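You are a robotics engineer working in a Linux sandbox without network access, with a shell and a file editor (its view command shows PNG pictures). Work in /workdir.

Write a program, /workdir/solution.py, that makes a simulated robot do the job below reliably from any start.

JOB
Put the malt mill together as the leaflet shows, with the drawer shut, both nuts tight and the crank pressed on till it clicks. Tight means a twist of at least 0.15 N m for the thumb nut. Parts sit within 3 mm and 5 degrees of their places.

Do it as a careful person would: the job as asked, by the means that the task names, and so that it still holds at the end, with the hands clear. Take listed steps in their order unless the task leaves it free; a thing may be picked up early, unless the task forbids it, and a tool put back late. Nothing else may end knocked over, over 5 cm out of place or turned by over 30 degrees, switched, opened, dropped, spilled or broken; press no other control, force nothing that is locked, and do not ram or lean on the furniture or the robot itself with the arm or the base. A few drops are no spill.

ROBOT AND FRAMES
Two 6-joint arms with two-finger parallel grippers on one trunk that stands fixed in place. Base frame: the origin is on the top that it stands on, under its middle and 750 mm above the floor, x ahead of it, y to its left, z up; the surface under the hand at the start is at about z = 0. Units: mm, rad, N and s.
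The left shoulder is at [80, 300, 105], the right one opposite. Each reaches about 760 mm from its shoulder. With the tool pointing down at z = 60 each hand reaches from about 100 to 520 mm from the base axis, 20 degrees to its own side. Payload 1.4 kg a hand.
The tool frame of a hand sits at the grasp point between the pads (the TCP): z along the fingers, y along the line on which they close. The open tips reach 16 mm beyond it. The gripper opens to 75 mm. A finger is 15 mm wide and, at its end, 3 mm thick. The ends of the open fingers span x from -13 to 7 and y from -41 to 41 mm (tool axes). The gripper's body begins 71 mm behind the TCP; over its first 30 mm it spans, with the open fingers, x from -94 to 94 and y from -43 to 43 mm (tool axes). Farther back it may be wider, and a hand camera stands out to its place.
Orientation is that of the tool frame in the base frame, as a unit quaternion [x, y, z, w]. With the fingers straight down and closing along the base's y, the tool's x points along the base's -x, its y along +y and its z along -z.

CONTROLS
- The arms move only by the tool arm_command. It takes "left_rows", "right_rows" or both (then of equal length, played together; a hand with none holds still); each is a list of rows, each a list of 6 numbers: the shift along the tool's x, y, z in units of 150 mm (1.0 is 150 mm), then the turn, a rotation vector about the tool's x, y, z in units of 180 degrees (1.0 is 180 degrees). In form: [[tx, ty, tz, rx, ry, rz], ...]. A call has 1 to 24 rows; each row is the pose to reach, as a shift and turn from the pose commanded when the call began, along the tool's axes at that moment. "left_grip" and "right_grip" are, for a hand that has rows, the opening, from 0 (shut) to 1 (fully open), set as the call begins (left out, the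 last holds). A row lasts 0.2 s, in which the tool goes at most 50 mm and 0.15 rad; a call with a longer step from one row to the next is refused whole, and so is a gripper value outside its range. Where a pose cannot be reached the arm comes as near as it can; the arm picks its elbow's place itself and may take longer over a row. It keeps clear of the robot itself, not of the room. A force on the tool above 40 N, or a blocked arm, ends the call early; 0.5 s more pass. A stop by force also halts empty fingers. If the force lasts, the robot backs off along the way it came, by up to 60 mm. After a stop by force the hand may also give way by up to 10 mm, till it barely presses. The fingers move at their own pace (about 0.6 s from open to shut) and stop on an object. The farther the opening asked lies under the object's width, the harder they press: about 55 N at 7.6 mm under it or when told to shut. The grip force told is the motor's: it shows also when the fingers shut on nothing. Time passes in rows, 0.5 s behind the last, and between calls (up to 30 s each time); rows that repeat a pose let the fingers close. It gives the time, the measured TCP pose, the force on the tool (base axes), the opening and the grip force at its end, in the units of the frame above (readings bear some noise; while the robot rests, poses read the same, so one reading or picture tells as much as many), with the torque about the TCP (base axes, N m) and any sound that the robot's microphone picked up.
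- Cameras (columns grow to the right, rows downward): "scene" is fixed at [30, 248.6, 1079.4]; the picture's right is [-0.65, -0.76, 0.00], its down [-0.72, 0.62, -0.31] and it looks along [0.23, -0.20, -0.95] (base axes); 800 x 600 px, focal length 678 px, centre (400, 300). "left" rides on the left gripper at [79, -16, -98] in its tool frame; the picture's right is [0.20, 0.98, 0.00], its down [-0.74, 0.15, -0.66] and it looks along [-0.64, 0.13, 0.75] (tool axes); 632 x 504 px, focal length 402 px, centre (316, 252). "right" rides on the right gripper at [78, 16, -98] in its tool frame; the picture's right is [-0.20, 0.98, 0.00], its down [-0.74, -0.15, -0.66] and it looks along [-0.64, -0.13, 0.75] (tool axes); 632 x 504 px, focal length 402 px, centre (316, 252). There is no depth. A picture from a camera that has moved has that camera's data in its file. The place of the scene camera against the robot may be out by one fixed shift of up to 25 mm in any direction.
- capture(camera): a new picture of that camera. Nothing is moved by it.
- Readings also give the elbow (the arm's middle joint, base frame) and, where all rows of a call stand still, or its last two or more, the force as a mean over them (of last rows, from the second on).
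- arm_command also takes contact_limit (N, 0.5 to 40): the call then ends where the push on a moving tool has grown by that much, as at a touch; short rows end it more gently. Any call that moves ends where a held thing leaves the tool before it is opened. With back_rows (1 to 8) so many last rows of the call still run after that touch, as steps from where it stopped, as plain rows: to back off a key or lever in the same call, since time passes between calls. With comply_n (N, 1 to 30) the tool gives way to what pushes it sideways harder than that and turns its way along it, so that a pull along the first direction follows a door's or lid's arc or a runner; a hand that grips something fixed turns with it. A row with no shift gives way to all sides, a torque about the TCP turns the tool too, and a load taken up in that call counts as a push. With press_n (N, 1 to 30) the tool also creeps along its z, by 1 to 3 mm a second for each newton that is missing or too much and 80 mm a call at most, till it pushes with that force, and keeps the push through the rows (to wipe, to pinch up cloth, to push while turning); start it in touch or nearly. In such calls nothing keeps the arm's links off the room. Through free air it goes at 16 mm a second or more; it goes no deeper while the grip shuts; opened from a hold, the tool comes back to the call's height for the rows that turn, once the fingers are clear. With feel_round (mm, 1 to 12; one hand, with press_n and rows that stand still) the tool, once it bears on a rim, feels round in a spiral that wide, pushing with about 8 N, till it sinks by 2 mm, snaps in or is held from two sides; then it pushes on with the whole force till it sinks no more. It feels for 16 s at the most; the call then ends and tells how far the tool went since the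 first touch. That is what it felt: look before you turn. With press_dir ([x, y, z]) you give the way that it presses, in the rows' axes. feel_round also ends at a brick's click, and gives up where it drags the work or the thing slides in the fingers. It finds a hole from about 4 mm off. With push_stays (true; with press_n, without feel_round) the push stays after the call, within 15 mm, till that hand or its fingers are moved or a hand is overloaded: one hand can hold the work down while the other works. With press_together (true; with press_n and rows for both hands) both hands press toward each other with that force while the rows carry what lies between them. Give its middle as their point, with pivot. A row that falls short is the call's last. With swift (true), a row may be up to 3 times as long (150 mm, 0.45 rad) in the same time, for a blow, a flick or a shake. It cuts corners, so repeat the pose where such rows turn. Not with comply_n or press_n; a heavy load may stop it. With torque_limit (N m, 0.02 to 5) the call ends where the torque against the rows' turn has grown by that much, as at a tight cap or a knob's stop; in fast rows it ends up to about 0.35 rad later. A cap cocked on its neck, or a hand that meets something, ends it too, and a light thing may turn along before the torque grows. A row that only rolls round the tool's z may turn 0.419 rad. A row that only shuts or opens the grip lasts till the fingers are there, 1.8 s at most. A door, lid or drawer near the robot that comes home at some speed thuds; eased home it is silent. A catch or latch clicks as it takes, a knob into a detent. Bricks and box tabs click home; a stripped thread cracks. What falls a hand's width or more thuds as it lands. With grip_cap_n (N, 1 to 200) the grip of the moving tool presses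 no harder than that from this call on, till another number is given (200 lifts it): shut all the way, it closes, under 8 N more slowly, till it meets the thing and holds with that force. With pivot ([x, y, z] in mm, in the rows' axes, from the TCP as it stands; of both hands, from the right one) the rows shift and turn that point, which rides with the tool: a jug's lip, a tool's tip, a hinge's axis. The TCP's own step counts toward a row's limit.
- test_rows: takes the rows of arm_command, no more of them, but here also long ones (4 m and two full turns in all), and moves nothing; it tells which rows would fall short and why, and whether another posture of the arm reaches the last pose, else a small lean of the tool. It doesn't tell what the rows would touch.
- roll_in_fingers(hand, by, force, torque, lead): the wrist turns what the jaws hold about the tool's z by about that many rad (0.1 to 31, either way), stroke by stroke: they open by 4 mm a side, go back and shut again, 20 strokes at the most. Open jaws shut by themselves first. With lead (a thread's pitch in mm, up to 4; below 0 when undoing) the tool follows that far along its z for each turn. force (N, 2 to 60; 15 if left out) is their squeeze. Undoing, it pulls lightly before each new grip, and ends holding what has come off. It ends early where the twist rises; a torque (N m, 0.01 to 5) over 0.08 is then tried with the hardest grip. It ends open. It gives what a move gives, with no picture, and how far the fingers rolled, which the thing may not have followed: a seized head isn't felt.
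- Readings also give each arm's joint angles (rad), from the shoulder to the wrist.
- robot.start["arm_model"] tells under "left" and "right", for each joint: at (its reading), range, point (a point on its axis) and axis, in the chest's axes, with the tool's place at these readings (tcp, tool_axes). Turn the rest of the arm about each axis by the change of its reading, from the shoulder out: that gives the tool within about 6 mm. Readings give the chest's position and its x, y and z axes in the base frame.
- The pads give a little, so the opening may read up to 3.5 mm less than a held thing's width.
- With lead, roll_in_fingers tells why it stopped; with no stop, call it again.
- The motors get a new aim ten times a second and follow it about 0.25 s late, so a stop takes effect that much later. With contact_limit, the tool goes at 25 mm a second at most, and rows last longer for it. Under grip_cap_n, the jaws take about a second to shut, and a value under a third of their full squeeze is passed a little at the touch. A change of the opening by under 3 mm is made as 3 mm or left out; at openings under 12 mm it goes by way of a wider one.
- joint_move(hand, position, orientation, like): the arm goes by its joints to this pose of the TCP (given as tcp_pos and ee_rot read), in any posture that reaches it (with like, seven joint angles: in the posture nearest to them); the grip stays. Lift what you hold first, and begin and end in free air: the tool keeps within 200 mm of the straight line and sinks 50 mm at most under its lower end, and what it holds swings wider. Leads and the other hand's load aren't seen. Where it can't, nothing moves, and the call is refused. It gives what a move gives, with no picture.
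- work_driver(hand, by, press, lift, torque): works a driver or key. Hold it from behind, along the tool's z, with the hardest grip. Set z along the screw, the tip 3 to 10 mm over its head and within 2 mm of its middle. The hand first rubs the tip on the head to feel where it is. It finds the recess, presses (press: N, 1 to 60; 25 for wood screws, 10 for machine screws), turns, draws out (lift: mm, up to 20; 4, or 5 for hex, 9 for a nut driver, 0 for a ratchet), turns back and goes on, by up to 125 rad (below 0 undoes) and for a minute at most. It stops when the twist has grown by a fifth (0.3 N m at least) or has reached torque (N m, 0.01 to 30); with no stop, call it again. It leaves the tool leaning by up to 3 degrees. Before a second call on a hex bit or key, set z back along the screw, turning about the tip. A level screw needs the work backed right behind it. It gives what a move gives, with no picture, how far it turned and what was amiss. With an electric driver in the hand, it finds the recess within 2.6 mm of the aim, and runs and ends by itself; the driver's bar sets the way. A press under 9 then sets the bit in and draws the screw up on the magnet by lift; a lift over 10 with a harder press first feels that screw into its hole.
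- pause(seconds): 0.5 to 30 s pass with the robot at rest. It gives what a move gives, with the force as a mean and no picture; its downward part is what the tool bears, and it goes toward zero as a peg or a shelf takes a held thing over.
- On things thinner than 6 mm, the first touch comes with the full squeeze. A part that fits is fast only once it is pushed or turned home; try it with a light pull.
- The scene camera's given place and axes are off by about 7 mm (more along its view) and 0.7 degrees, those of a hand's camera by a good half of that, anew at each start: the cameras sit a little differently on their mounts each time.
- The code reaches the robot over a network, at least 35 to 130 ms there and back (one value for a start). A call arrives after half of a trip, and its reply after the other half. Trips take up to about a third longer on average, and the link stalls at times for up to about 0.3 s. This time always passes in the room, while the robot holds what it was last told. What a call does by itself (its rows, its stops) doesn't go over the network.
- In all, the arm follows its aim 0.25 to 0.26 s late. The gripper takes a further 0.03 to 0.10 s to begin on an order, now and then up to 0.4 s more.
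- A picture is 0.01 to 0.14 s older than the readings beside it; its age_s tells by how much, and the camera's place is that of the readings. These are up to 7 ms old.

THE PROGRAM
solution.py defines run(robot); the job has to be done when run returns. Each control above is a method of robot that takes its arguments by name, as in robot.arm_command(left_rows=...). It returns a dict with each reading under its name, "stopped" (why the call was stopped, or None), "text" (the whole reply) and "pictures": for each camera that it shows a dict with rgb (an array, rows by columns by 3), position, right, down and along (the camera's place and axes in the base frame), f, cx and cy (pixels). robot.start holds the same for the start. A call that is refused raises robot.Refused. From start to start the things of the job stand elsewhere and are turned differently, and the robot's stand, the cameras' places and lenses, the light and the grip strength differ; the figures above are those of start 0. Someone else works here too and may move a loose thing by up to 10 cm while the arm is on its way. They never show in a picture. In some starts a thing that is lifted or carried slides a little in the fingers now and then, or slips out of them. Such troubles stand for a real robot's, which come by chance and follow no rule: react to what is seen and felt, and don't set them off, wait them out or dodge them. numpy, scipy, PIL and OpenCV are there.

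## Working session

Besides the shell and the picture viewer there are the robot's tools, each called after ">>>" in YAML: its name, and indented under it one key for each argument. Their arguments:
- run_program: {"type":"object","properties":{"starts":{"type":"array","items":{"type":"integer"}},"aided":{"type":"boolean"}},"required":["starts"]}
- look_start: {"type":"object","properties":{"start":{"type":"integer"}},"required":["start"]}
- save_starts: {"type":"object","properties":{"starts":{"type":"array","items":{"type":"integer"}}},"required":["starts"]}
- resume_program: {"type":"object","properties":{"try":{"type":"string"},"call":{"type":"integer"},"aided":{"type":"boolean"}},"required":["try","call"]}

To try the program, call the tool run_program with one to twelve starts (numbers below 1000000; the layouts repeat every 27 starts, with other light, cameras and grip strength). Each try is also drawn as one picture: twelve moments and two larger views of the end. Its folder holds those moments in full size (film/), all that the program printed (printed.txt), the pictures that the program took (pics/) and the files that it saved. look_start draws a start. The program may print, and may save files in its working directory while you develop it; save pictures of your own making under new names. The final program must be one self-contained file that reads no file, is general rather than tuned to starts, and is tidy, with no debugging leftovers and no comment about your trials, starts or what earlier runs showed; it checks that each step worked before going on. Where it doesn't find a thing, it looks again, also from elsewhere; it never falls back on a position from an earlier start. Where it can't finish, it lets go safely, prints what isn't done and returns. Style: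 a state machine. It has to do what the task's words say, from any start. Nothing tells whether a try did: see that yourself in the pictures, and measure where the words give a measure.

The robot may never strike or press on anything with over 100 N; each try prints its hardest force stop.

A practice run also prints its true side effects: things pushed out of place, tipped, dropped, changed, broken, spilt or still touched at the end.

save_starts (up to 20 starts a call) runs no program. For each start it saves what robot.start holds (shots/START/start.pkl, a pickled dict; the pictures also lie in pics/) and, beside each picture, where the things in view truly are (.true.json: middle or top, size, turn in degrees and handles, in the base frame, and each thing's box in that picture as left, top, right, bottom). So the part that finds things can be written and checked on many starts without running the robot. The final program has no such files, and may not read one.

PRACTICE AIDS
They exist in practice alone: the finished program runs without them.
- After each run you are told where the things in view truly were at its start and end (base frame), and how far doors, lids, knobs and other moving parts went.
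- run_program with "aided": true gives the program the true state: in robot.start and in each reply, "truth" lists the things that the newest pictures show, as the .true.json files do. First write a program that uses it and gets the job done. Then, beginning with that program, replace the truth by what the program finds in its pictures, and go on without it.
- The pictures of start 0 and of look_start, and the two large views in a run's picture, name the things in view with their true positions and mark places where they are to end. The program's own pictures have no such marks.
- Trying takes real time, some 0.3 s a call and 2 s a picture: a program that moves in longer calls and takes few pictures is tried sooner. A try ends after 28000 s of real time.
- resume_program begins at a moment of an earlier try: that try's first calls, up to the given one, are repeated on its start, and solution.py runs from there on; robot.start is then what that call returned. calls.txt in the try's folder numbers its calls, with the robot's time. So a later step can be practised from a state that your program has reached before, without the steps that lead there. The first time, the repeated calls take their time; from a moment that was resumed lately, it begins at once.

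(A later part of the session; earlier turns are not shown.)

```bash
cd /workdir; cat src/80_skills.py
```

```text
# --------------------------------------------------------------------------------------- skills

FRAME_FRICTION = 14
WEIGHTS = {DRIVE_ROLLER: 5.4, SHORT_ROLLER: 5.1, HOPPER: 3}
PITCH, NUT_TORQUE, SWEEP = 1.0, 0.25, 80 * DEG      # SWEEP is the first stroke on a nut
DRAWER_ENTRY = [(6, -6, 6, 1), (6, 7, 6, 1), (-6, 7, -5, 1), (-8, 9, -6.5, 0.5), (-8, 13, -6.5, 0), (-5, 20, -4, 0), (1.4, 30, 1, 0)]


def drawer_at_mouth(side_gap, depth, top_gap, skew):
    """The drawer's pose on the frame, given by how an upper back corner stands in the mouth and how far that corner leads."""
    return pose((71.5 - side_gap, depth - 60, 60.4 - top_gap), skew * np.array([-12, 0, 8]) * DEG) @ pose((-70.1, -54.3, -51.1))


class Worker(World):
    """The world, and the skills that change it."""

    def survey(self):
        views = []
        with self.wary(UNEXPLORED):
            for hand in self.hands:
                self.rise(hand)
            for hand in self.hands:
                self.park(hand)
            for hand in self.hands:
                own = self.tour(hand, TABLE_SPOTS[TABLE_SPOTS[:, 1] * hand.side > -130], 11)
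                self.park(hand)
                self.learn_mount(own[::2])
                views += own
        self.make_out(views)

    def make_out(self, views):
        """Finds the things in the views, the large ones first, which calibrate the arms for the small ones."""
        for view in views:
            view.place()
            view.overlook([])
        if not self.first_sight(views):
            raise Setback("the frame is not found")
        self.calibrate(views, [self.frame], ((0.6, 0.45), (0.45, 0.4), (0.3, 0.4), (0.25, 0.35)))
        self.face_frame(views)
        self.find(self.leaflet, views, (520, -250), (720, 250))
        large = [self.drawer, self.lid, self.hopper]
        for thing in large:
            self.find(thing, views)
        for board, side in zip(self.boards, (-1, 1)):
            self.find(board, views, (200, 275 * side - 175), (450, 275 * side + 175))
        self.calibrate(views, large + self.boards, ((0.3, 0.35), (0.15, 0.3)))
        self.explored = True
        for thing in (*large, *self.rollers, self.crank, *self.caps, *self.nuts):
            if not thing.known and not self.find(thing, views):
                with contextlib.suppress(Setback):
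                    self.relocate(thing)

    def neighbours(self, thing, point):
        """The other things that come near the point."""
        return [other for other in self.things if other.known and not other.rides_on(thing) and other is not self.leaflet
                and other.shape.heights(apply(inv(other.pose), point)[None]).min() < 50]

    def pick(self, move, thing):
        hand, pinch = move.hand, move.pinch
        if not hand.other.load:
            self.park(hand.other)
        hand.ready(pinch.wide)
        distances = APPROACH + np.array([0, 12, 24])
        outside = np.nan_to_num(hand.model.solve(thing.pose @ move.grasp @ back(distances)))
        k = np.where(joint_room(outside) > 0, np.minimum(hand.clearance(outside), 12), -np.inf).argmax()
        hand.travel(outside[k])
        for here, there in ((distances[k], 15), (15, 0)):
            tool = thing.pose @ move.grasp
            seen = self.look(hand, *self.neighbours(thing, tool[:3, 3]) * (there > 0), thing)
            if not hand.other.load and (thing not in seen if there and not thing.confirmed else thing.denied):
                hand.withdraw(hand.pose, max(APPROACH - here, 5))
                self.miss(thing)
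            tool = thing.pose @ move.grasp
            if np.isinf(pick_costs(hand, thing, pinch, tool[None], need=0)[0]):
                hand.withdraw(hand.pose, max(APPROACH - here, 5))
                raise Setback(f"the {thing.name} has to be taken another way")
            hand.settle(tool @ back(here), 5, 1)
            if not hand.line(tool @ back(there), 10):
                break
        arrived = (inv(hand.pose) @ tool)[2, 3] < 5
        if arrived:
            hand.settle(tool, 0.8, 2)
            if thing is self.frame:      # it does not give way to the first finger, which must come gently
                hand.grip(0, 25)
            hand.grip(0)
        if not arrived or not max(pinch.width - 4.5, 0.4 * pinch.width) < hand.opening < pinch.width + 2:
            if TRACE: print('   missed', arrived, hand.opening)
            hand.relax()
            hand.grip(pinch.wide)
            hand.withdraw(hand.pose, APPROACH)
            thing.doubt(NUDGED)
            if hand.other.load:
                raise Setback(f"the fingers missed the {thing.name}")
            self.miss(thing)
        to_thing = adjoint(inv(inv(hand.pose) @ thing.pose))
        thing.attach(hand.model, to_thing @ spread((0.4, 1.5, 0.4), np.array([2.5, 1.5, 2.5]) * DEG) @ to_thing.T)
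        hand.load, hand.pinch, hand.other.load, thing.confirmed = thing, pinch, None, False

    def pass_over(self, passing):
        giver, thing = passing.giving.hand, passing.giving.hand.load
        self.park(giver.other)
        giver.travel(giver.model.solve(passing.place @ inv(thing.local)))
        self.pick(passing.taking, thing)
        giver.model.burden, giver.other.model.burden = 0, giver.model.burden
        giver.grip(giver.pinch.wide)
        giver.withdraw(giver.pose, APPROACH)
        self.look(giver.other, thing)

    def lift(self, hand, shift):
        top, hand.model.burden = pose(shift) @ hand.pose, WEIGHTS.get(hand.load.shape, 1.5)
        hand.line(top, 8)
        hand.settle(top, 4, 2)
        if not self.look(hand, hand.load):
            self.look(hand, hand.load, afar=True)

    def guide(self, hand, goal, way, step=4.0, give=np.inf, most=np.inf):
        """Takes the tool along `way` to the pose `goal` in short steps, making up for the lag after each.

        It stops where it trails by `give` mm or pushes with `most` N, and returns how far it is short of the goal.
        With a `give`, it also yields to the sides.
        """
        hand.spring = np.zeros(6)
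        for _ in range(60):
            left = (goal[:3, 3] - hand.pose[:3, 3]) @ way
            if TRACE and (VERBOSE or left < 0.4 or hand.lag @ way > give): print('      left %.1f' % left, 'off', hand.pose[:3, 3] - goal[:3, 3] + left * way, '%.1f' % (gap(goal, hand.pose)[1] / DEG), 'lag', hand.lag, 'F', hand.force.round())
            if left < 0.4 or hand.lag @ way > give or -hand.force @ way > most:
                break
            if np.isfinite(give):
                hand.spring = hand.spring * 3.5 / max(norm(np.cross(hand.lag, way)), 3.5)
            aim = pose(-way * max(left - step, 0)) @ goal
            if not hand.line(between(pose(way * min(left, step)) @ hand.pose, aim, 0.6)):
                break
        return (goal[:3, 3] - hand.pose[:3, 3]) @ way

    def hover(self, move, seat):
        """Brings the load to the outer end of the seat's way, and lines it up by what both cameras see."""
        hand, thing = move.hand, move.hand.load
        things = list(dict.fromkeys([self.frame, seat.base, thing]))

        def tool(distance):
            return seat.along(move.home, distance) @ inv(thing.local)

        self.park(hand.other)
        outside = hand.model.solve(tool(seat.length + np.array([15, 10, 5, 0])))
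        hand.travel(outside[np.argmax(joint_room(outside) > 0)])
        seen = self.look(hand, *things)
        spot = seat.along(move.home, seat.length)[:3, 3]
        sight = unit(spot - hand.camera.pose[:3, 3])
        sights = [unit(sight - k * (sight @ seat.way_in) * seat.way_in) for k in range(3)]      # the second look is to be from the side
        for _ in range(2):
            seen += self.observe(hand.other, things, spot, [hand.model.solve(tool(move.short))], sights)
            if all(thing in seen for thing in things):
                break
            sights.append(unit(spot - hand.other.camera.pose[:3, 3]))
        if self.frame not in seen:
            self.miss(self.frame)
        hand.line(tool(seat.length), 5)
        for eye in (hand.other, hand):
            self.look(eye, *things)
        hand.settle(tool(seat.length), 1.2)

    def aim_anew(self, move, seat, distance, attempt):
        """Looks with both cameras and lines the load up again, `distance` from home and, at later attempts, a little aside.  Returns that shift."""
        hand, thing = move.hand, move.hand.load
        for eye in (hand.other, hand):
            self.look(eye, *dict.fromkeys([self.frame, seat.base, thing]))
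        if TRACE: print('    caught', log(inv(seat.along(move.home, distance)) @ thing.pose) * np.repeat([1, 57.3], 3))
        aside = pose(np.cross(seat.way_in, RANDOM.normal(size=3)) * min(0.2 * attempt, 1.2))
        hand.settle(aside @ seat.along(move.home, distance) @ inv(thing.local), 1.2)
        return aside

    def insert(self, move, seat):
        """Feeds the load into the seat; where it catches, it is drawn back a little and aimed anew."""
        hand, thing = move.hand, move.hand.load
        way, aside = seat.way_in, np.eye(4)
        for attempt in range(8):
            left = self.guide(hand, aside @ seat.along(move.home, move.short) @ inv(thing.local), way, give=3 + 3 * norm(way[:2]))
            if left < 1.5 + (seat.shorts.max() - move.short) * (attempt > 0):
                return
            hand.relax()
            hand.line(pose(-3 * way) @ hand.pose, 4)
            aside = self.aim_anew(move, seat, move.short + left + 3, attempt)
        raise Setback(f"the {thing.name} does not go in")

    def start_nut(self, move, seat):
        """Sets a nut on its stud and turns it, till the thread holds it against a light pull."""
        hand, nut, aside = move.hand, move.hand.load, np.eye(4)
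        for attempt in range(8):
            self.guide(hand, aside @ seat.along(move.home, move.short) @ inv(nut.local), -Z, give=3)
            self.twist(hand, self.frame.pose @ move.home, SWEEP, 0.8)
            hand.relax()
            at_rest = hand.q
            for _ in range(3):
                hand.line(pose(3 * Z) @ hand.pose, 4)
                if TRACE: print('      pull', hand.lag, hand.force.round())
                if hand.force[2] < -7 and hand.lag[2] > 2.5:
                    hand.play(np.tile(at_rest, (2, 1)), np.zeros(6))
                    return
            hand.spring = np.zeros(6)
            hand.line(seat.along(move.home, seat.length) @ inv(nut.local), 30)
            aside = self.aim_anew(move, seat, seat.length, attempt)
        raise Setback("the nut does not catch on its thread")

    def enter_drawer(self, move, seat):
        """Leads the drawer in by an upper back corner, rests that in the mouth's corner and swings the rest in after it."""
        hand, way = move.hand, seat.way_in
        tools = self.frame.pose @ np.array([drawer_at_mouth(*stage) for stage in DRAWER_ENTRY]) @ inv(self.drawer.local)
        hand.settle(tools[0], 1.2)
        hand.follow(hand.model.solve(tools[1:]), 0.12)
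        for _ in range(3):
            left = (seat.along(move.home, move.short)[:3, 3] - self.drawer.pose[:3, 3]) @ way
            if TRACE: print('      left %.1f' % left, log(inv(seat.along(move.home, move.short + left)) @ self.drawer.pose) * np.repeat([1, 57.3], 3), 'F', hand.force.round())
            if left < 4:
                return
            hand.line(pose(min(left, 10) * way) @ hand.pose, 4)
        if left > 14:
            raise Setback("the drawer does not go in")

    def release(self, hand, onto, noise, retreat=RETREAT):
        thing, tool = hand.load, hand.pose
        hand.relax()
        thing.attach(onto, noise)
        hand.load, hand.model.burden = None, 0
        hand.grip(hand.pinch.loose)
        hand.settle(tool, 1.5, 1)
        hand.withdraw(tool, retreat)

    def rests(self, thing):
        """Poses at which the thing can be put down, on the most open spots: a row for each side that it can lie on."""
        spots = np.array(list(itertools.product(range(140, 461, 10), range(-460, 461, 10), [0.0])))
        reach = norm((thing.shape.corners - thing.shape.pieces[0].mean(0))[:, :2]).max()
        room = Floor(self.obstacles([thing]), over_boards=True).room(spots) - reach
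        room[np.abs(self.beyond_boards(spots)) < 0.8 * reach + 5] = -np.inf
        spots[:, 2] = self.ground(spots)
        worth = np.minimum(room, 45) + 0.4 * np.minimum(room, 130) - 0.08 * np.abs(norm(np.abs(spots[:, :2]) - LINK_ENDS[0, :2]) - 300) - 0.03 * norm(spots - thing.middle)
        chosen = []
        while len(chosen) < 7 and (not chosen or room[worth.argmax()] > 8 and worth.max() > -np.inf):
            chosen.append(spots[worth.argmax()])
            worth[norm(spots - chosen[-1]) < 110] = -np.inf
        lying = np.array([thing.shape.resting(up, np.inf)[0] for up in thing.shape.ups])
        return (pose(chosen)[:, None] @ about(Z, np.arange(24) * PI / 12)).reshape(-1, 4, 4) @ lying[:, None]

    def set_down(self, move, seat):
        hand, thing = move.hand, move.hand.load
        self.park(hand.other)
        hand.travel(hand.model.solve(seat.along(move.home, seat.length) @ inv(thing.local)))
        self.look(hand, *self.neighbours(thing, move.home[:3, 3]), thing)
        hand.line(seat.along(move.home, move.short + 8) @ inv(thing.local), 8)
        hand.spring = np.zeros(6)
        self.guide(hand, seat.along(move.home, move.short - 4) @ inv(thing.local), -Z, give=2.5)
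        self.release(hand, None, spread(1, 2 * DEG), APPROACH)
        thing.local = levelled(thing.pose, max(thing.shape.ups, key=lambda up: thing.pose[2, :3] @ up))
        if not self.look(hand, thing):
            thing.lose()

    def put_aside(self, hand):
        """Puts the load down wherever it can be, if need be from a little height."""
        seat = Seat(None, self.rests(hand.load), 25 * Z, (0, 8, 16))
        move = plan_held(hand, seat)
        if np.isinf(move.cost):
            raise Setback("no place is found to put it down")
        self.set_down(move, seat)

    def touch(self, move, thing):
        """Brings the shut fingertips to stand just before the thing."""
        hand, things = move.hand, dict.fromkeys([self.frame, thing])
        hand.ready(0)
        hand.travel(hand.model.solve(thing.pose @ move.grasp @ back(APPROACH)))
        self.look(hand, *things)
        hand.line(thing.pose @ move.grasp @ back(10), 10)
        self.look(hand, *things)
        hand.settle(thing.pose @ move.grasp, 1.5, 3)

    def shut_drawer(self, drawer, home):
        """Pushes the drawer gently home with the fingertips."""
        seat = Seat(self.frame, home, -Y * max((home - drawer.local)[1, 3], 1))
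        move = plan(self.hands, drawer, seat, POKES)
        if not move.hand:
            raise Setback("no hand can push the drawer")
        hand, way = move.hand, seat.way_in
        self.park(hand.other)
        self.touch(move, drawer)
        left = self.guide(hand, pose((Poke.STAND_OFF + 8) * way) @ seat.along(home, 0) @ move.grasp, way, 6, most=12)
        hand.relax()
        hand.withdraw(pose(-8 * way) @ hand.pose, 20)
        drawer.put(pose(-max(left - 8, 0) * Y) @ home, spread((1, 3, 1), DEG), self.frame)

    def back_up(self, hand):
        """Sets the hand's fingertips against the frame's far end, if they can get there.  Returns whether they did."""
        poke = POKES[FRAME][0]
        costs = pick_costs(hand, self.frame, poke, self.frame.pose @ poke.tools) + poke.cost
        for g in np.argsort(costs)[:min(np.isfinite(costs).sum(), 60)]:
            tool = self.frame.pose @ poke.tools[g]
            if hand.clearance(hand.model.solve(tool @ back(np.array([0, APPROACH]))), 0, self.mill).min() > 25:
                self.touch(Move(0, hand, poke, poke.tools[g], None, 0), self.frame)
                way = self.frame.pose[:3, 0]
                self.guide(hand, pose((Poke.STAND_OFF + 4) * way) @ self.frame.pose @ poke.tools[g], way, most=6)
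                return True
        return False

    def press_on(self, move, seat):
        """Sets the crank on its shaft and presses ever harder till it clicks, the other hand pressing back on the frame."""
        hand, way, self.sounds = move.hand, seat.way_in, ""
        self.insert(move, seat)
        backed = self.back_up(hand.other)
        start = hand.pose[:3, 3]
        try:
            for _ in range(20):
                push = -hand.force @ way
                if TRACE: print('      press %.1f %.1f' % (push, hand.other.force @ way), hand.pose[:3, 3] - start, hand.force.round())
                if "snap" in self.sounds or "click" in self.sounds:
                    return
                if push > 36 or (hand.pose[:3, 3] - start) @ way > 30:
                    break
                if backed and hand.other.force @ way < push - 9:
                    hand.other.bear(-4 * way, hand.other.pose[:3, 3] + 16 * hand.other.pose[:3, 2])
                hand.bear(3.5 * way, self.crank.pose[:3, 3])
            raise Setback("the crank does not click")
        finally:
            hand.relax(0.5)
            if backed:
                hand.other.relax()
                hand.other.withdraw(pose(8 * way) @ hand.other.pose, RETREAT)
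            hand.relax()

    def best_haul(self, path):
        """The Move that takes the frame farthest along the path, and how many of the path's poses it gets through."""
        best = -np.inf, NO_MOVE, 0
        for hand, pinch in itertools.product(self.hands, PINCHES[FRAME]):
            costs = pick_costs(hand, self.frame, pinch, self.frame.pose @ pinch.tools, need=3) + pinch.cost
            for grasp, cost in zip(pinch.tools[np.isfinite(costs)], costs[np.isfinite(costs)]):
                strains, q = strain(hand, path[:, None] @ grasp @ back(np.array([0, APPROACH])))
                count = np.isfinite(np.cumsum(strains)).sum()
                if count > 2 and count / 3 - cost > best[0]:
                    count = np.cumprod(hand.clearance(q[:count, 0], pinch.wide, [*self.mill, hand.other]) > 5).sum()
                    gain = count / 3 - cost - 0.2 * strains[:count].max(initial=0)
                    if count > 2 and gain > best[0]:
                        best = gain, Move(cost, hand, pinch, grasp, None, 0), count
        return best[1:]

    def drag(self, move, path):
        """Slides the frame along the path."""
        frame = self.frame
        hand, start = move.hand, frame.pose
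        self.pick(move, frame)
        path = path @ inv(start) @ frame.pose
        grasp, more_force, more_twist = inv(frame.local), np.zeros(3), 0
        try:
            for k in range(0, len(path) + 8, 3):
                part, to_come = path[min(k, len(path) - 2):k + 4], path[min(k + 1, len(path) - 1):k + 4]
                shift, turn = (part[-1] - part[0])[:3, 3], log(inv(part[0]) @ part[-1])[5] * Slides.ARM
                force, twist = (FRAME_FRICTION * value / np.hypot(norm(shift), turn) for value in (shift, turn))
                lever = frame.pose[:3, 3] + 65 * Z - hand.pose[:3, 3]      # pushed as if this low, it does not tip
                torque = (twist * Slides.ARM * Z + np.cross(lever, force + more_force)) / 1000 + more_twist * Z
                moved = hand.exert(to_come @ grasp, force + more_force, torque)
                # The frame stays flat, however the tool gives; the lag tells how much more push it takes.
                aim = part[-1] @ grasp
                lag, askew = (aim - hand.pose)[:3, 3], log(aim @ inv(hand.pose))[3:]
                frame.local = inv(hand.pose) @ pose(aim[:3, 3] - lag * (1, 1, 0), -askew * Z) @ pose(-aim[:3, 3]) @ part[-1]
                more_force, more_twist = more_force + 0.25 * lag * (1, 1, 0), more_twist + 3 * askew[2]
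                if TRACE: print('      drag lag', lag, askew / DEG, 'F', (force + more_force).round(), torque, 'read', hand.force.round(), hand.torque, '%.1f' % hand.opening, dev_truth(self, frame))
                if not moved or norm(askew) > 9 * DEG or norm(lag) > 25 or lag[2] < -7 or norm(more_force) > 20:
                    raise Setback("the frame does not slide as it should")
                if k + 4 >= len(path) and norm(lag) < 5:
                    break
        finally:
            if hand.load:
                for _ in range(2):
                    hand.exert((frame.pose @ grasp)[None], np.zeros(3))
                hand.spring = np.zeros(6)
                frame.local = inv(hand.pose) @ pose(-frame.pose[2, 3] * Z) @ levelled(frame.pose)
                self.release(hand, None, spread(3, 3 * DEG), APPROACH)
                self.leave(frame)
                if not self.look(hand, frame):
                    self.confirm(frame)

    def twist(self, hand, axis, angle, pace=1.3):
        """Turns the tool clockwise round the z of the pose `axis`, bearing down a little.  Returns whether the twist grew tight."""
        shares = np.linspace(0, 1, 13)[1:]
        tools = axis @ pose(np.outer(shares, -Z), np.outer(shares, -angle * Z)) @ inv(axis) @ hand.pose
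        return not hand.follow(hand.model.solve(tools), pace, torque_limit=NUT_TORQUE) and "torque" in hand.stopped

    def best_stroke(self, nut, home):
        """The Move that takes a nut, on its way down to `home`, where a long clockwise stroke begins, and that stroke's angle."""
        pinch, step, best = PINCHES[NUT][0], 5 * DEG, (0, NO_MOVE, 0)
        grasps = about(Z, -np.arange(72) * step) @ pinch.tools[np.abs(pinch.tools[:, 0, 1]) > 0.999][:, None]
        tools = home @ pose(np.outer([0, 8], Z)) @ grasps[:, :, None]
        for hand in self.hands:
            costs, q = strain(hand, tools)
            rows = joint_room(q).min(-1) > 0.07
            costs[~rows] = np.inf
            if rows.any():
                costs[rows] += crowding(hand, q[rows, :1], pinch.wide, [nut], 1.5)
                gains = np.arange(40) - 0.3 * np.cumsum(np.stack([np.roll(costs, -k, 1) for k in range(40)], -1), -1)
                gains[np.isinf(strain(hand, tools @ back(RETREAT))[0])] = -np.inf
                g, start, count = np.unravel_index(gains.argmax(), gains.shape)
                best = max(best, (gains.max(), Move(0, hand, pinch, grasps[g, start], None, 0), count * step), key=lambda option: option[0])
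        if best[2] < 45 * DEG:
            raise Setback("no hand can turn the nut")
        return best[1:]

    def screw(self, nut, home):
        """Runs a nut down its stud to `home` on the frame, stroke by stroke, till two strokes running stop at the full twist."""
        move, sweep = self.best_stroke(nut, self.frame.pose @ home)
        hand, width, stops = move.hand, move.pinch.width, 0
        if TRACE: print('   stroke', hand.name, sweep / DEG, lean(move.grasp))

        def axis():
            return self.frame.pose @ pose(max((nut.local - home)[2, 3], 0) * Z) @ home

        self.park(hand.other)
        hand.ready(move.pinch.wide)
        hand.travel(hand.model.solve(axis() @ move.grasp @ back(RETREAT)))
        self.look(hand, self.frame, nut)
        hand.line(axis() @ move.grasp, 8)
        try:
            for count in range(int(11 * 2 * PI / sweep)):
                if count % 4 == 0:
                    self.look(hand, self.frame, nut)
                    if TRACE: print('      nut', count, (nut.local - home)[:3, 3], [t['centre'][2] for t in self.robot.now if 'nut' in t['name']], hand.force.round())
                hand.settle(axis() @ move.grasp, 2.5, 2)
                hand.grip(0)
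                if not width - 4 < hand.opening < width + 2:
                    raise Setback("the fingers missed the nut")
                start = hand.pose
                stops = (stops + 1) * (self.twist(hand, axis(), 30 * DEG, 0.4) if stops else self.twist(hand, axis(), sweep))
                turned = gap(start, hand.pose)[1]
                nut.local = pose(-turned * PITCH / (2 * PI) * Z) @ nut.local
                nut.doubt(spread((0, 0, 0.15), 0))
                if stops == 2:
                    return
                hand.grip(move.pinch.wide - 4)
                hand.follow(hand.model.solve(axis() @ about(Z, np.linspace(-turned, 0, 13)[1:]) @ move.grasp), 1.3)
            raise Setback("the nut does not come tight")
        finally:
            hand.grip(move.pinch.wide)
            hand.follow([hand.shifted(hand.q, 25 * Z)], 0.3)
```

```bash
cd /workdir; cat src/90_job.py; cat src/75_floor.py
```

```text
# ------------------------------------------------------------------------------------------ job

DRAWER_HOME, CRANK_HOME = pose((0, -9.7, 7.9)), pose((91.8, -SLOT_Y, AXLE_Z))
SWUNG = spread(1.5, np.array([10, 1.5, 1.5]) * DEG)      # the doubt about a crank that has been let go
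ROLLS = about(X, np.arange(-2, 3) * PI / 12)
TURNS = np.arange(-12, 12) * PI / 12
CRANK_TURNS = np.arange(-24, 24) * PI / 24
CRANK_COSTS = np.abs(CRANK_TURNS) + np.resize([0, 2, 2], 48)      # set on at a sixteenth of a turn, or several, it comes to hang plumb


class Task:
    """One step of the leaflet: any one of the `parts` goes into the seat, by the skill `feed`, and is then made fast.

    It counts as seated `within` so many mm and degrees.
    """

    def __init__(self, label, parts, seat, feed, fasten=None, within=(2.8, 4.5)):
        self.label, self.parts, self.seat, self.feed, self.fasten, self.within = label, parts, seat, feed, fasten, within
        self.part, self.fed, self.fast, self.done, self.effort = None, False, False, False, 0

    def misfit(self):
        """The nearest of the seat's poses, and how far the part is from it in mm and rad, leaving out turns that do not matter."""
        local, homes = inv(self.seat.base.pose) @ self.part.pose, self.seat.poses
        axes = [X] if self.part.shape is CRANK else [X, Y, Z] if self.part.shape.spin is None else [self.part.shape.spin]
        home = homes[gap(homes, local)[1].argmin()]
        return home, norm((local - home)[:3, 3]), max(norm((local - home)[:3, :3] @ axis) for axis in axes)


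class Job(Worker):
    """The state machine: each state is a method that returns the next one."""
    PATIENCE = 90     # the effort spent on one task: a state counts 1, a setback other than a slip 8

    def __init__(self, robot):
        super().__init__(robot)
        self.tasks = self.list_tasks()
        self.task, self.move, self.stand, self.stood_for = self.tasks[0], None, None, None
        self.misses = 0      # how often the present grasp has been tried at the seat
        self.state = self.look_round

    def list_tasks(self):
        frame, (drive, short) = self.frame, self.rollers
        return [
            Task("the drawer", [self.drawer],
                 Seat(frame, DRAWER_HOME, -122 * Y, [45, 55, 65], detours=inv(DRAWER_HOME) @ drawer_at_mouth(*DRAWER_ENTRY[0])),
                 self.enter_drawer, self.shut_drawer, (2.4, 4.5)),
            *(Task("the " + roller.name, [roller], Seat(frame, pose((0, y, AXLE_Z)) @ turns[:, None] @ ROLLS, 46 * Z, [0, 6, 11, 15, 18, 21]),
                   self.insert, within=(6, 8))      # a roller that is not home hangs far higher
              for roller, y, turns in ((drive, -SLOT_Y, HALF_TURN[:1]), (short, SLOT_Y, HALF_TURN))),
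            *(Task("a bearing cap", self.caps, Seat(frame, pose((x, 0, CHEEK_TOP)) @ HALF_TURN, 26 * Z, [0, 3, 6, 9]), self.insert)
              for x in (-STUD_X, STUD_X)),
            *(Task("a thumb nut", self.nuts, Seat(frame, pose((x, 0, 152.2)) @ about(Z, TURNS), 14 * Z, [4.5], detours=about(Z, -SWEEP), lean=50 * DEG),
                   self.start_nut, self.screw, (2, 8)) for x in (-STUD_X, STUD_X)),
            Task("the crank", [self.crank], Seat(drive, pose(92.3 * X) @ about(X, CRANK_TURNS), 20 * X, [3], CRANK_COSTS), self.press_on),
            Task("the hopper", [self.hopper], Seat(frame, pose(LEDGE_Z * Z) @ HALF_TURN, 82 * Z, [0, 4]), self.insert),
            Task("the lid", [self.lid], Seat(self.hopper, pose(143 * Z) @ QUARTER_TURNS, 19 * Z, [0, 2]), self.insert)]

    def run(self):
        while self.state:
            if TRACE: dev_state(self)
            self.task.effort += 1
            try:
                self.state = self.state()
            except Exception as setback:
                if TRACE and not isinstance(setback, Setback): __import__('traceback').print_exc(file=sys.stdout)
                print(f"{self.task.label}: {setback}")
                self.task.effort += 0 if isinstance(setback, Slip) else 8
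                self.state = self.choose
            if self.task.effort > self.PATIENCE and self.state in (self.choose, self.fasten) and not self.task.done:
                self.state = self.give_up

    @property
    def holder(self):
        return next((hand for hand in self.hands if hand.load), None)

    # ---- states

    def look_round(self):
        self.survey()
        return self.choose

    def choose(self):
        """Works out, from what is known, what is to be done next."""
        if not self.explored:
            return self.look_round
        task = next((task for task in self.tasks if not task.done), None)
        if not task:
            return self.finish if self.task is self.tasks[0] else self.check_drawer
        self.task = task
        if not self.frame.known:
            self.relocate(self.frame)
        if self.holder:
            return self.carry
        if task.fed:
            return self.check
        task.parts = [part for part in task.parts if part not in self.fitted]
        for part in task.parts:
            if not part.known:
                self.relocate(part)
        if task in self.tasks[:2] and self.stood_for is not task:
            return self.stand_frame
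        return self.fetch

    def stand_frame(self):
        """Slides the frame to where the drawer can be put in, and then to where the rest of the work is within reach."""
        slides = Slides(self.obstacles(self.mill), self.frame.pose)
        if self.stand is None:
            work = self.work_stand(slides)
            self.stand = slides.stands[self.drawer_stand(slides, work) if self.task is self.tasks[0] else work]
            if TRACE: print('   stand', self.stand[:2, 3], log(self.stand)[5] / DEG, 'from', self.frame.pose[:2, 3], log(self.frame.pose)[5] / DEG)
        far, turn = gap(self.frame.pose, self.stand)
        path = slides.path(slides.nearest(self.stand))
        move, count = self.best_haul(path) if far > 12 or turn > 7 * DEG else (NO_MOVE, 0)
        if TRACE and count: print('   haul', move.hand.name, '%.1f' % move.cost, move.grasp[:3, 3], lean(self.frame.pose @ move.grasp), count, len(path))
        if count:
            self.drag(move, path[:count])
            return self.choose
        self.stand, self.stood_for = None, self.task
        return self.check_drawer if self.drawer in self.fitted else self.choose

    def fetch(self):
        """Picks up a part, with a grasp that takes it to its seat or else to a stopover."""
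        task = self.task
        for thing in (*task.parts, task.seat.base):
            if thing.shape.spin is X:
                thing.relabel(about(X, np.arctan2(-thing.pose[2, 1], thing.pose[2, 2])))
        move, part = min(((plan(self.hands, part, task.seat), part) for part in task.parts), key=lambda option: option[0].cost)
        for thing in task.parts if move.cost > 2 * REGRASP_COST else []:
            rests = stopovers(self.hands, thing, self.rests(thing), task.seat)
            option = plan(self.hands, thing, rests)
            for goal in (task.seat, rests.thinned()):
                if goal is task.seat or option.cost > NO_WAY:
                    option = cheapest([option, *(plan_handover(hand, thing, goal) for hand in self.hands)])
            if option.cost < min(move.cost, NO_WAY):
                move, part = option, thing
        if not move.hand:
            part = task.parts[task.effort % len(task.parts)]
            if not self.confirm(part):
                self.forget(part)
            raise Setback(f"no way is found to take the {part.name} to its place")
        if TRACE: print('   fetch', part.name, '%.1f' % move.cost, move.hand.name, move.grasp[:3, 3], 'lean', lean(part.pose @ move.grasp), 'stopover' if move.cost > 6 else move.short)
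        task.part, self.misses = part, 0
        seated = part.rides_on(self.frame)
        self.pick(move, part)
        self.lift(move.hand, -task.seat.length * task.seat.way_in if seated else LIFT * Z)
        return self.carry

    def carry(self):
        """Takes what is held to its seat; if that cannot be done well, passes it to the other hand or puts it down to be taken anew."""
        hand, thing, seat = self.holder, self.holder.load, self.task.seat
        self.move = plan_held(hand, seat) if self.misses < 2 else NO_MOVE
        if self.move.cost > 2 * REGRASP_COST:
            rests = stopovers(self.hands, thing, self.rests(thing), seat)
            stopover = plan_held(hand, rests)
            holds = [Move(0, hand, hand.pinch, inv(thing.local), None, 0)] * (self.misses < 2)
            passing = handover(thing, holds, seat)
            if min(self.move.cost, stopover.cost, passing.cost) > NO_WAY:
                passing = handover(thing, holds, rests.thinned())
            if TRACE: print('   regrasp %.1f stopover %.1f passing %.1f' % (self.move.cost, stopover.cost, passing.cost), *([stopover.home[:3, 3], stopover.home[2, :3]] if stopover.hand else []))
            if passing.cost < min(stopover.cost, self.move.cost):
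                self.misses += 1
                self.pass_over(passing)
                self.misses = 0
                return self.carry
            if stopover.cost < self.move.cost:
                self.set_down(stopover, rests)
                return self.choose
        if np.isinf(self.move.cost):
            self.put_aside(hand)
            return self.choose
        self.misses += 1
        self.hover(self.move, seat)
        return self.feed

    def feed(self):
        task, move, seat, part = self.task, self.move, self.task.seat, self.task.part
        try:
            task.feed(move, seat)
        except Setback:
            if move.hand.load:
                move.hand.relax()
                left = (seat.along(move.home, seat.length) - part.pose)[:3, 3] @ seat.way_in
                self.lift(move.hand, left * seat.way_in)
            else:      # it may have stayed in its seat
                part.put(inv(self.frame.pose) @ seat.along(move.home, move.short), NUDGED, self.frame)
                task.fed, task.fast = True, not task.fasten and part is not self.crank
                move.hand.relax()
                move.hand.grip(move.pinch.loose)
                move.hand.withdraw(move.hand.pose, RETREAT)
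            raise
        task.fed, task.fast = True, not task.fasten
        self.release(move.hand, self.frame, spread(0.7, DEG))
        if task.fasten:
            self.look(move.hand.other, self.frame, part)
            return self.fasten
        if part is self.crank:
            part.put(CRANK_HOME, SWUNG, self.frame)
        else:
            part.put(move.home, spread(1.5, 1.5 * DEG), seat.base)
        return self.check

    def fasten(self):
        self.task.effort += 3
        self.task.fasten(self.task.part, self.task.misfit()[0])
        self.task.fast = True
        return self.check

    def check(self):
        """Measures the part on the mill, from as many places as it takes to be sure."""
        task, part, sights = self.task, self.task.part, []
        task.done, self.fitted = False, [thing for thing in self.fitted if thing is not part]
        for k, hand in enumerate(3 * sorted(self.hands, key=lambda hand: norm(hand.pose[:3, 3] - part.middle))):
            if k >= 2:
                self.park(hand.other)
            if part in (self.look(hand, self.frame, part) if k < 2 else self.observe(hand, [self.frame, part], part.middle, away_from=sights)):
                sights.append(unit(part.middle - hand.camera.pose[:3, 3]))
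            home, far, turn = task.misfit()
            if k and sights and far < 0.7 * task.within[0] and turn < 0.7 * task.within[1] * DEG and np.trace(self.belief.cov(part.seen_from(self.frame)[1])[:3, :3]) < 1.5:
                break
        if not sights:
            task.fed = False
            self.relocate(part)
        home, far, turn = task.misfit()
        if TRACE: print('   check', k, len(sights), log(inv(task.seat.base.pose @ home) @ part.pose) * np.repeat([1, 57.3], 3))
        if far < task.seat.length + 10:
            part.attach(self.frame)
        if far > task.within[0] or turn > task.within[1] * DEG or not task.fast:
            aside = norm(np.cross((task.seat.base.pose @ home - part.pose)[:3, 3], task.seat.way_in))
            task.fed = bool(task.fasten) and aside < 5 and far < 0.7 * task.seat.length and turn < 15 * DEG
            if task.fed:
                return self.fasten
            raise Setback(f"it sits {far:.0f} mm and {turn / DEG:.0f} degrees off")
        if part.shape.spin is X:
            part.put(home, spread(0.4, 0.3 * DEG), self.frame)
        task.fed = task.done = True
        self.fitted.append(part)
        return self.choose

    def check_drawer(self):
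        """The shut drawer may creep out when the frame is slid or jolted."""
        self.task = self.tasks[0]
        self.drawer.doubt(CREPT)
        return self.check

    def give_up(self):
        """Puts down what is held and clears the hands."""
            if self.holder:
                self.put_aside(self.holder)
        return self.finish

    def finish(self):
        for hand in self.hands:
                self.park(hand)
        left = [task.label for task in self.tasks if not task.done]
        print("Not done: " + ", ".join(left) + "." if left else "The mill is put together.")

    # ---- where the frame is to stand

    def work_stand(self, slides):
        """The arm beside the rollers works best with the frame's length across its reach and the crank's end ahead."""
        side = np.sign(self.rollers[0].pose[1, 3]) if self.rollers[0].known else -1
        out = slides.stands[:, :2, 3] - LINK_ENDS[0, :2] * (1, side)
        askew = np.arccos(np.clip((unit(out) * (slides.stands @ about(Z, -side * 80 * DEG))[:, :2, 0]).sum(1), -1, 1))
        cramped = np.maximum(168 - norm(apply(slides.stands, np.outer([-STUD_X, STUD_X], X))).min(1), 0)      # a nut this near the trunk is hard to turn
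        return np.argmin(((norm(out) - 320) / 60) ** 2 + (askew / (15 * DEG)) ** 2 + (15 / np.maximum(slides.room, 1)) ** 2
                         + (cramped / 14) ** 2 + slides.costs / 600)

    def drawer_stand(self, slides, work):
        """A stand, little off the way to the stand `work`, with room and reach for the drawer before its mouth."""
        room = np.minimum(slides.floor.room_round(slides.stands, (-75, 85), (-205, -60)), slides.room - 5)
        costs = np.where(room > 4, (slides.costs + slides.costs_from(work)) / 150 + 8 / np.maximum(room, 4), np.inf)
        best = np.inf, None
        for _ in range(50):
            k = costs.argmin()
            if costs[k] + 3.5 > best[0] or np.isinf(costs[k]):
                break
            with self.frame.supposed(slides.stands[k]):
                cost = costs[k] + min(plan(self.hands, self.drawer, self.task.seat).cost, 12)
                with self.drawer.supposed(self.task.seat.along(DRAWER_HOME, 55)):
                    cost += plan(self.hands, self.drawer, Seat(self.frame, DRAWER_HOME, -55 * Y), POKES).cost
            best = min(best, (cost, k), key=lambda option: option[0])
            far, turn = gap(slides.stands[np.isfinite(costs)], slides.stands[k])
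            costs[np.nonzero(np.isfinite(costs))[0][(far < 45) & (turn < 15 * DEG)]] = np.inf
        if best[1] is None:
            raise Setback("there is no room for it before the frame")
        return best[1]


def run(robot):
    Job(robot).run()


# ---------------------------------------------------------------------------------------- floor

class Floor:
    """A map of how much room there is round each point of the table; `over_boards`, their plates do not count."""
    CORNER, CELL = np.array([-100, -700]), 2

    def __init__(self, solids, over_boards=False):
        free = np.ones((700, 450), np.uint8)
        for shape, T in solids + [(FIXTURES, np.eye(4))]:
            for points, material in zip(shape.pieces, shape.materials):
                if not (over_boards and material == BOARD):
                    cv2.fillConvexPoly(free, cv2.convexHull(self.cells(apply(T, points))), 0)
        self.distances = self.CELL * cv2.distanceTransform(free, cv2.DIST_L2, 5).T

    def cells(self, points):
        return np.rint((points[..., :2] - self.CORNER) / self.CELL).astype(np.int32)

    def room(self, points):
        return self.distances[*np.moveaxis(np.clip(self.cells(points), 0, np.array(self.distances.shape) - 1), -1, 0)]

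    def room_round(self, poses, xs, ys):
        """The room round a rectangle that is given in the axes of each of the poses."""
        grid = np.meshgrid(*(np.linspace(a, b, int((b - a) / 14) + 2) for a, b in (xs, ys)), 0)
        return functools.reduce(np.minimum, (self.room(apply(poses, point)) for point in np.stack(grid, -1).reshape(-1, 3)))


class Slides:
    """The `stands` to which the frame can be slid from `start`, with the room round each and the cost of the way there."""
    STEP, TURNS = 10, 36
    ARM = 100         # the lever at which the frame's foot rubs on the table

    def __init__(self, solids, start):
        xs, ys = (np.arange((low - at) // self.STEP - 1, (high - at) // self.STEP + 3) * self.STEP
                  for at, low, high in zip(start[:2, 3], np.minimum((130, -250), start[:2, 3]), np.maximum((440, 250), start[:2, 3])))
        x, y, turn = np.meshgrid(xs, ys, np.arange(self.TURNS) * 2 * PI / self.TURNS, indexing="ij")
        self.start, self.changes = start, np.stack([x, y, turn], -1).reshape(-1, 3)
        self.stands = self.moved(self.changes)
        self.floor = Floor(solids)
        self.room = np.minimum(self.floor.room_round(self.stands, (-85, 85), (-62, 60)),
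                               Floor(solids, over_boards=True).room_round(self.stands, (-10, 10), (-85, -65)))
        self.first = norm(self.changes).argmin()
        nodes = np.arange(x.size).reshape(x.shape)
        toll = np.where(self.room >= min(6, self.room[self.first]), 1 + (15 / np.maximum(self.room, 2)) ** 2, np.inf)
        toll[nodes[0]] = toll[nodes[:, 0]] = np.inf
        steps = np.array([step for step in itertools.product((-1, 0, 1), repeat=3) if step > (0, 0, 0)])
        a, b = np.tile(nodes.ravel(), len(steps)), np.concatenate([np.roll(nodes, step, (0, 1, 2)).ravel() for step in steps])
        weights = np.repeat(norm(steps * (self.STEP, self.STEP, self.ARM * 2 * PI / self.TURNS)), x.size) * (toll[a] + toll[b]) / 2
        self.graph = coo_matrix((weights, (a, b)), (x.size, x.size)).tocsr()
        self.costs, self.before = dijkstra(self.graph, False, self.first, True)

    def moved(self, changes):
        here = self.start[:3, 3]
        return pose(here + changes * (1, 1, 0), changes * (0, 0, 1)) @ pose(-here) @ self.start

    def costs_from(self, index):
        return dijkstra(self.graph, False, index)

    def nearest(self, stand):
        far, turn = gap(self.stands, stand)
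        return np.argmin(np.where(np.isfinite(self.costs), np.hypot(far, self.ARM * turn), np.inf))

    def path(self, index):
        """The frame's poses on the way to a stand, about 5 mm apart."""
        nodes = [index]
        while nodes[-1] != self.first:
            nodes.append(self.before[nodes[-1]])
        changes = self.changes[nodes[::-1]]
        changes[:, 2] = np.unwrap(changes[:, 2])
        for _ in range(4):
            changes[1:-1] = (changes[:-2] + 2 * changes[1:-1] + changes[2:]) / 4
        gone = np.r_[0, np.cumsum(norm(np.diff(changes, axis=0) * (1, 1, self.ARM)))]
        marks = np.linspace(0, gone[-1], int(gone[-1] / 5) + 2)
        return self.moved(np.stack([np.interp(marks, gone, column) for column in changes.T], -1))
```

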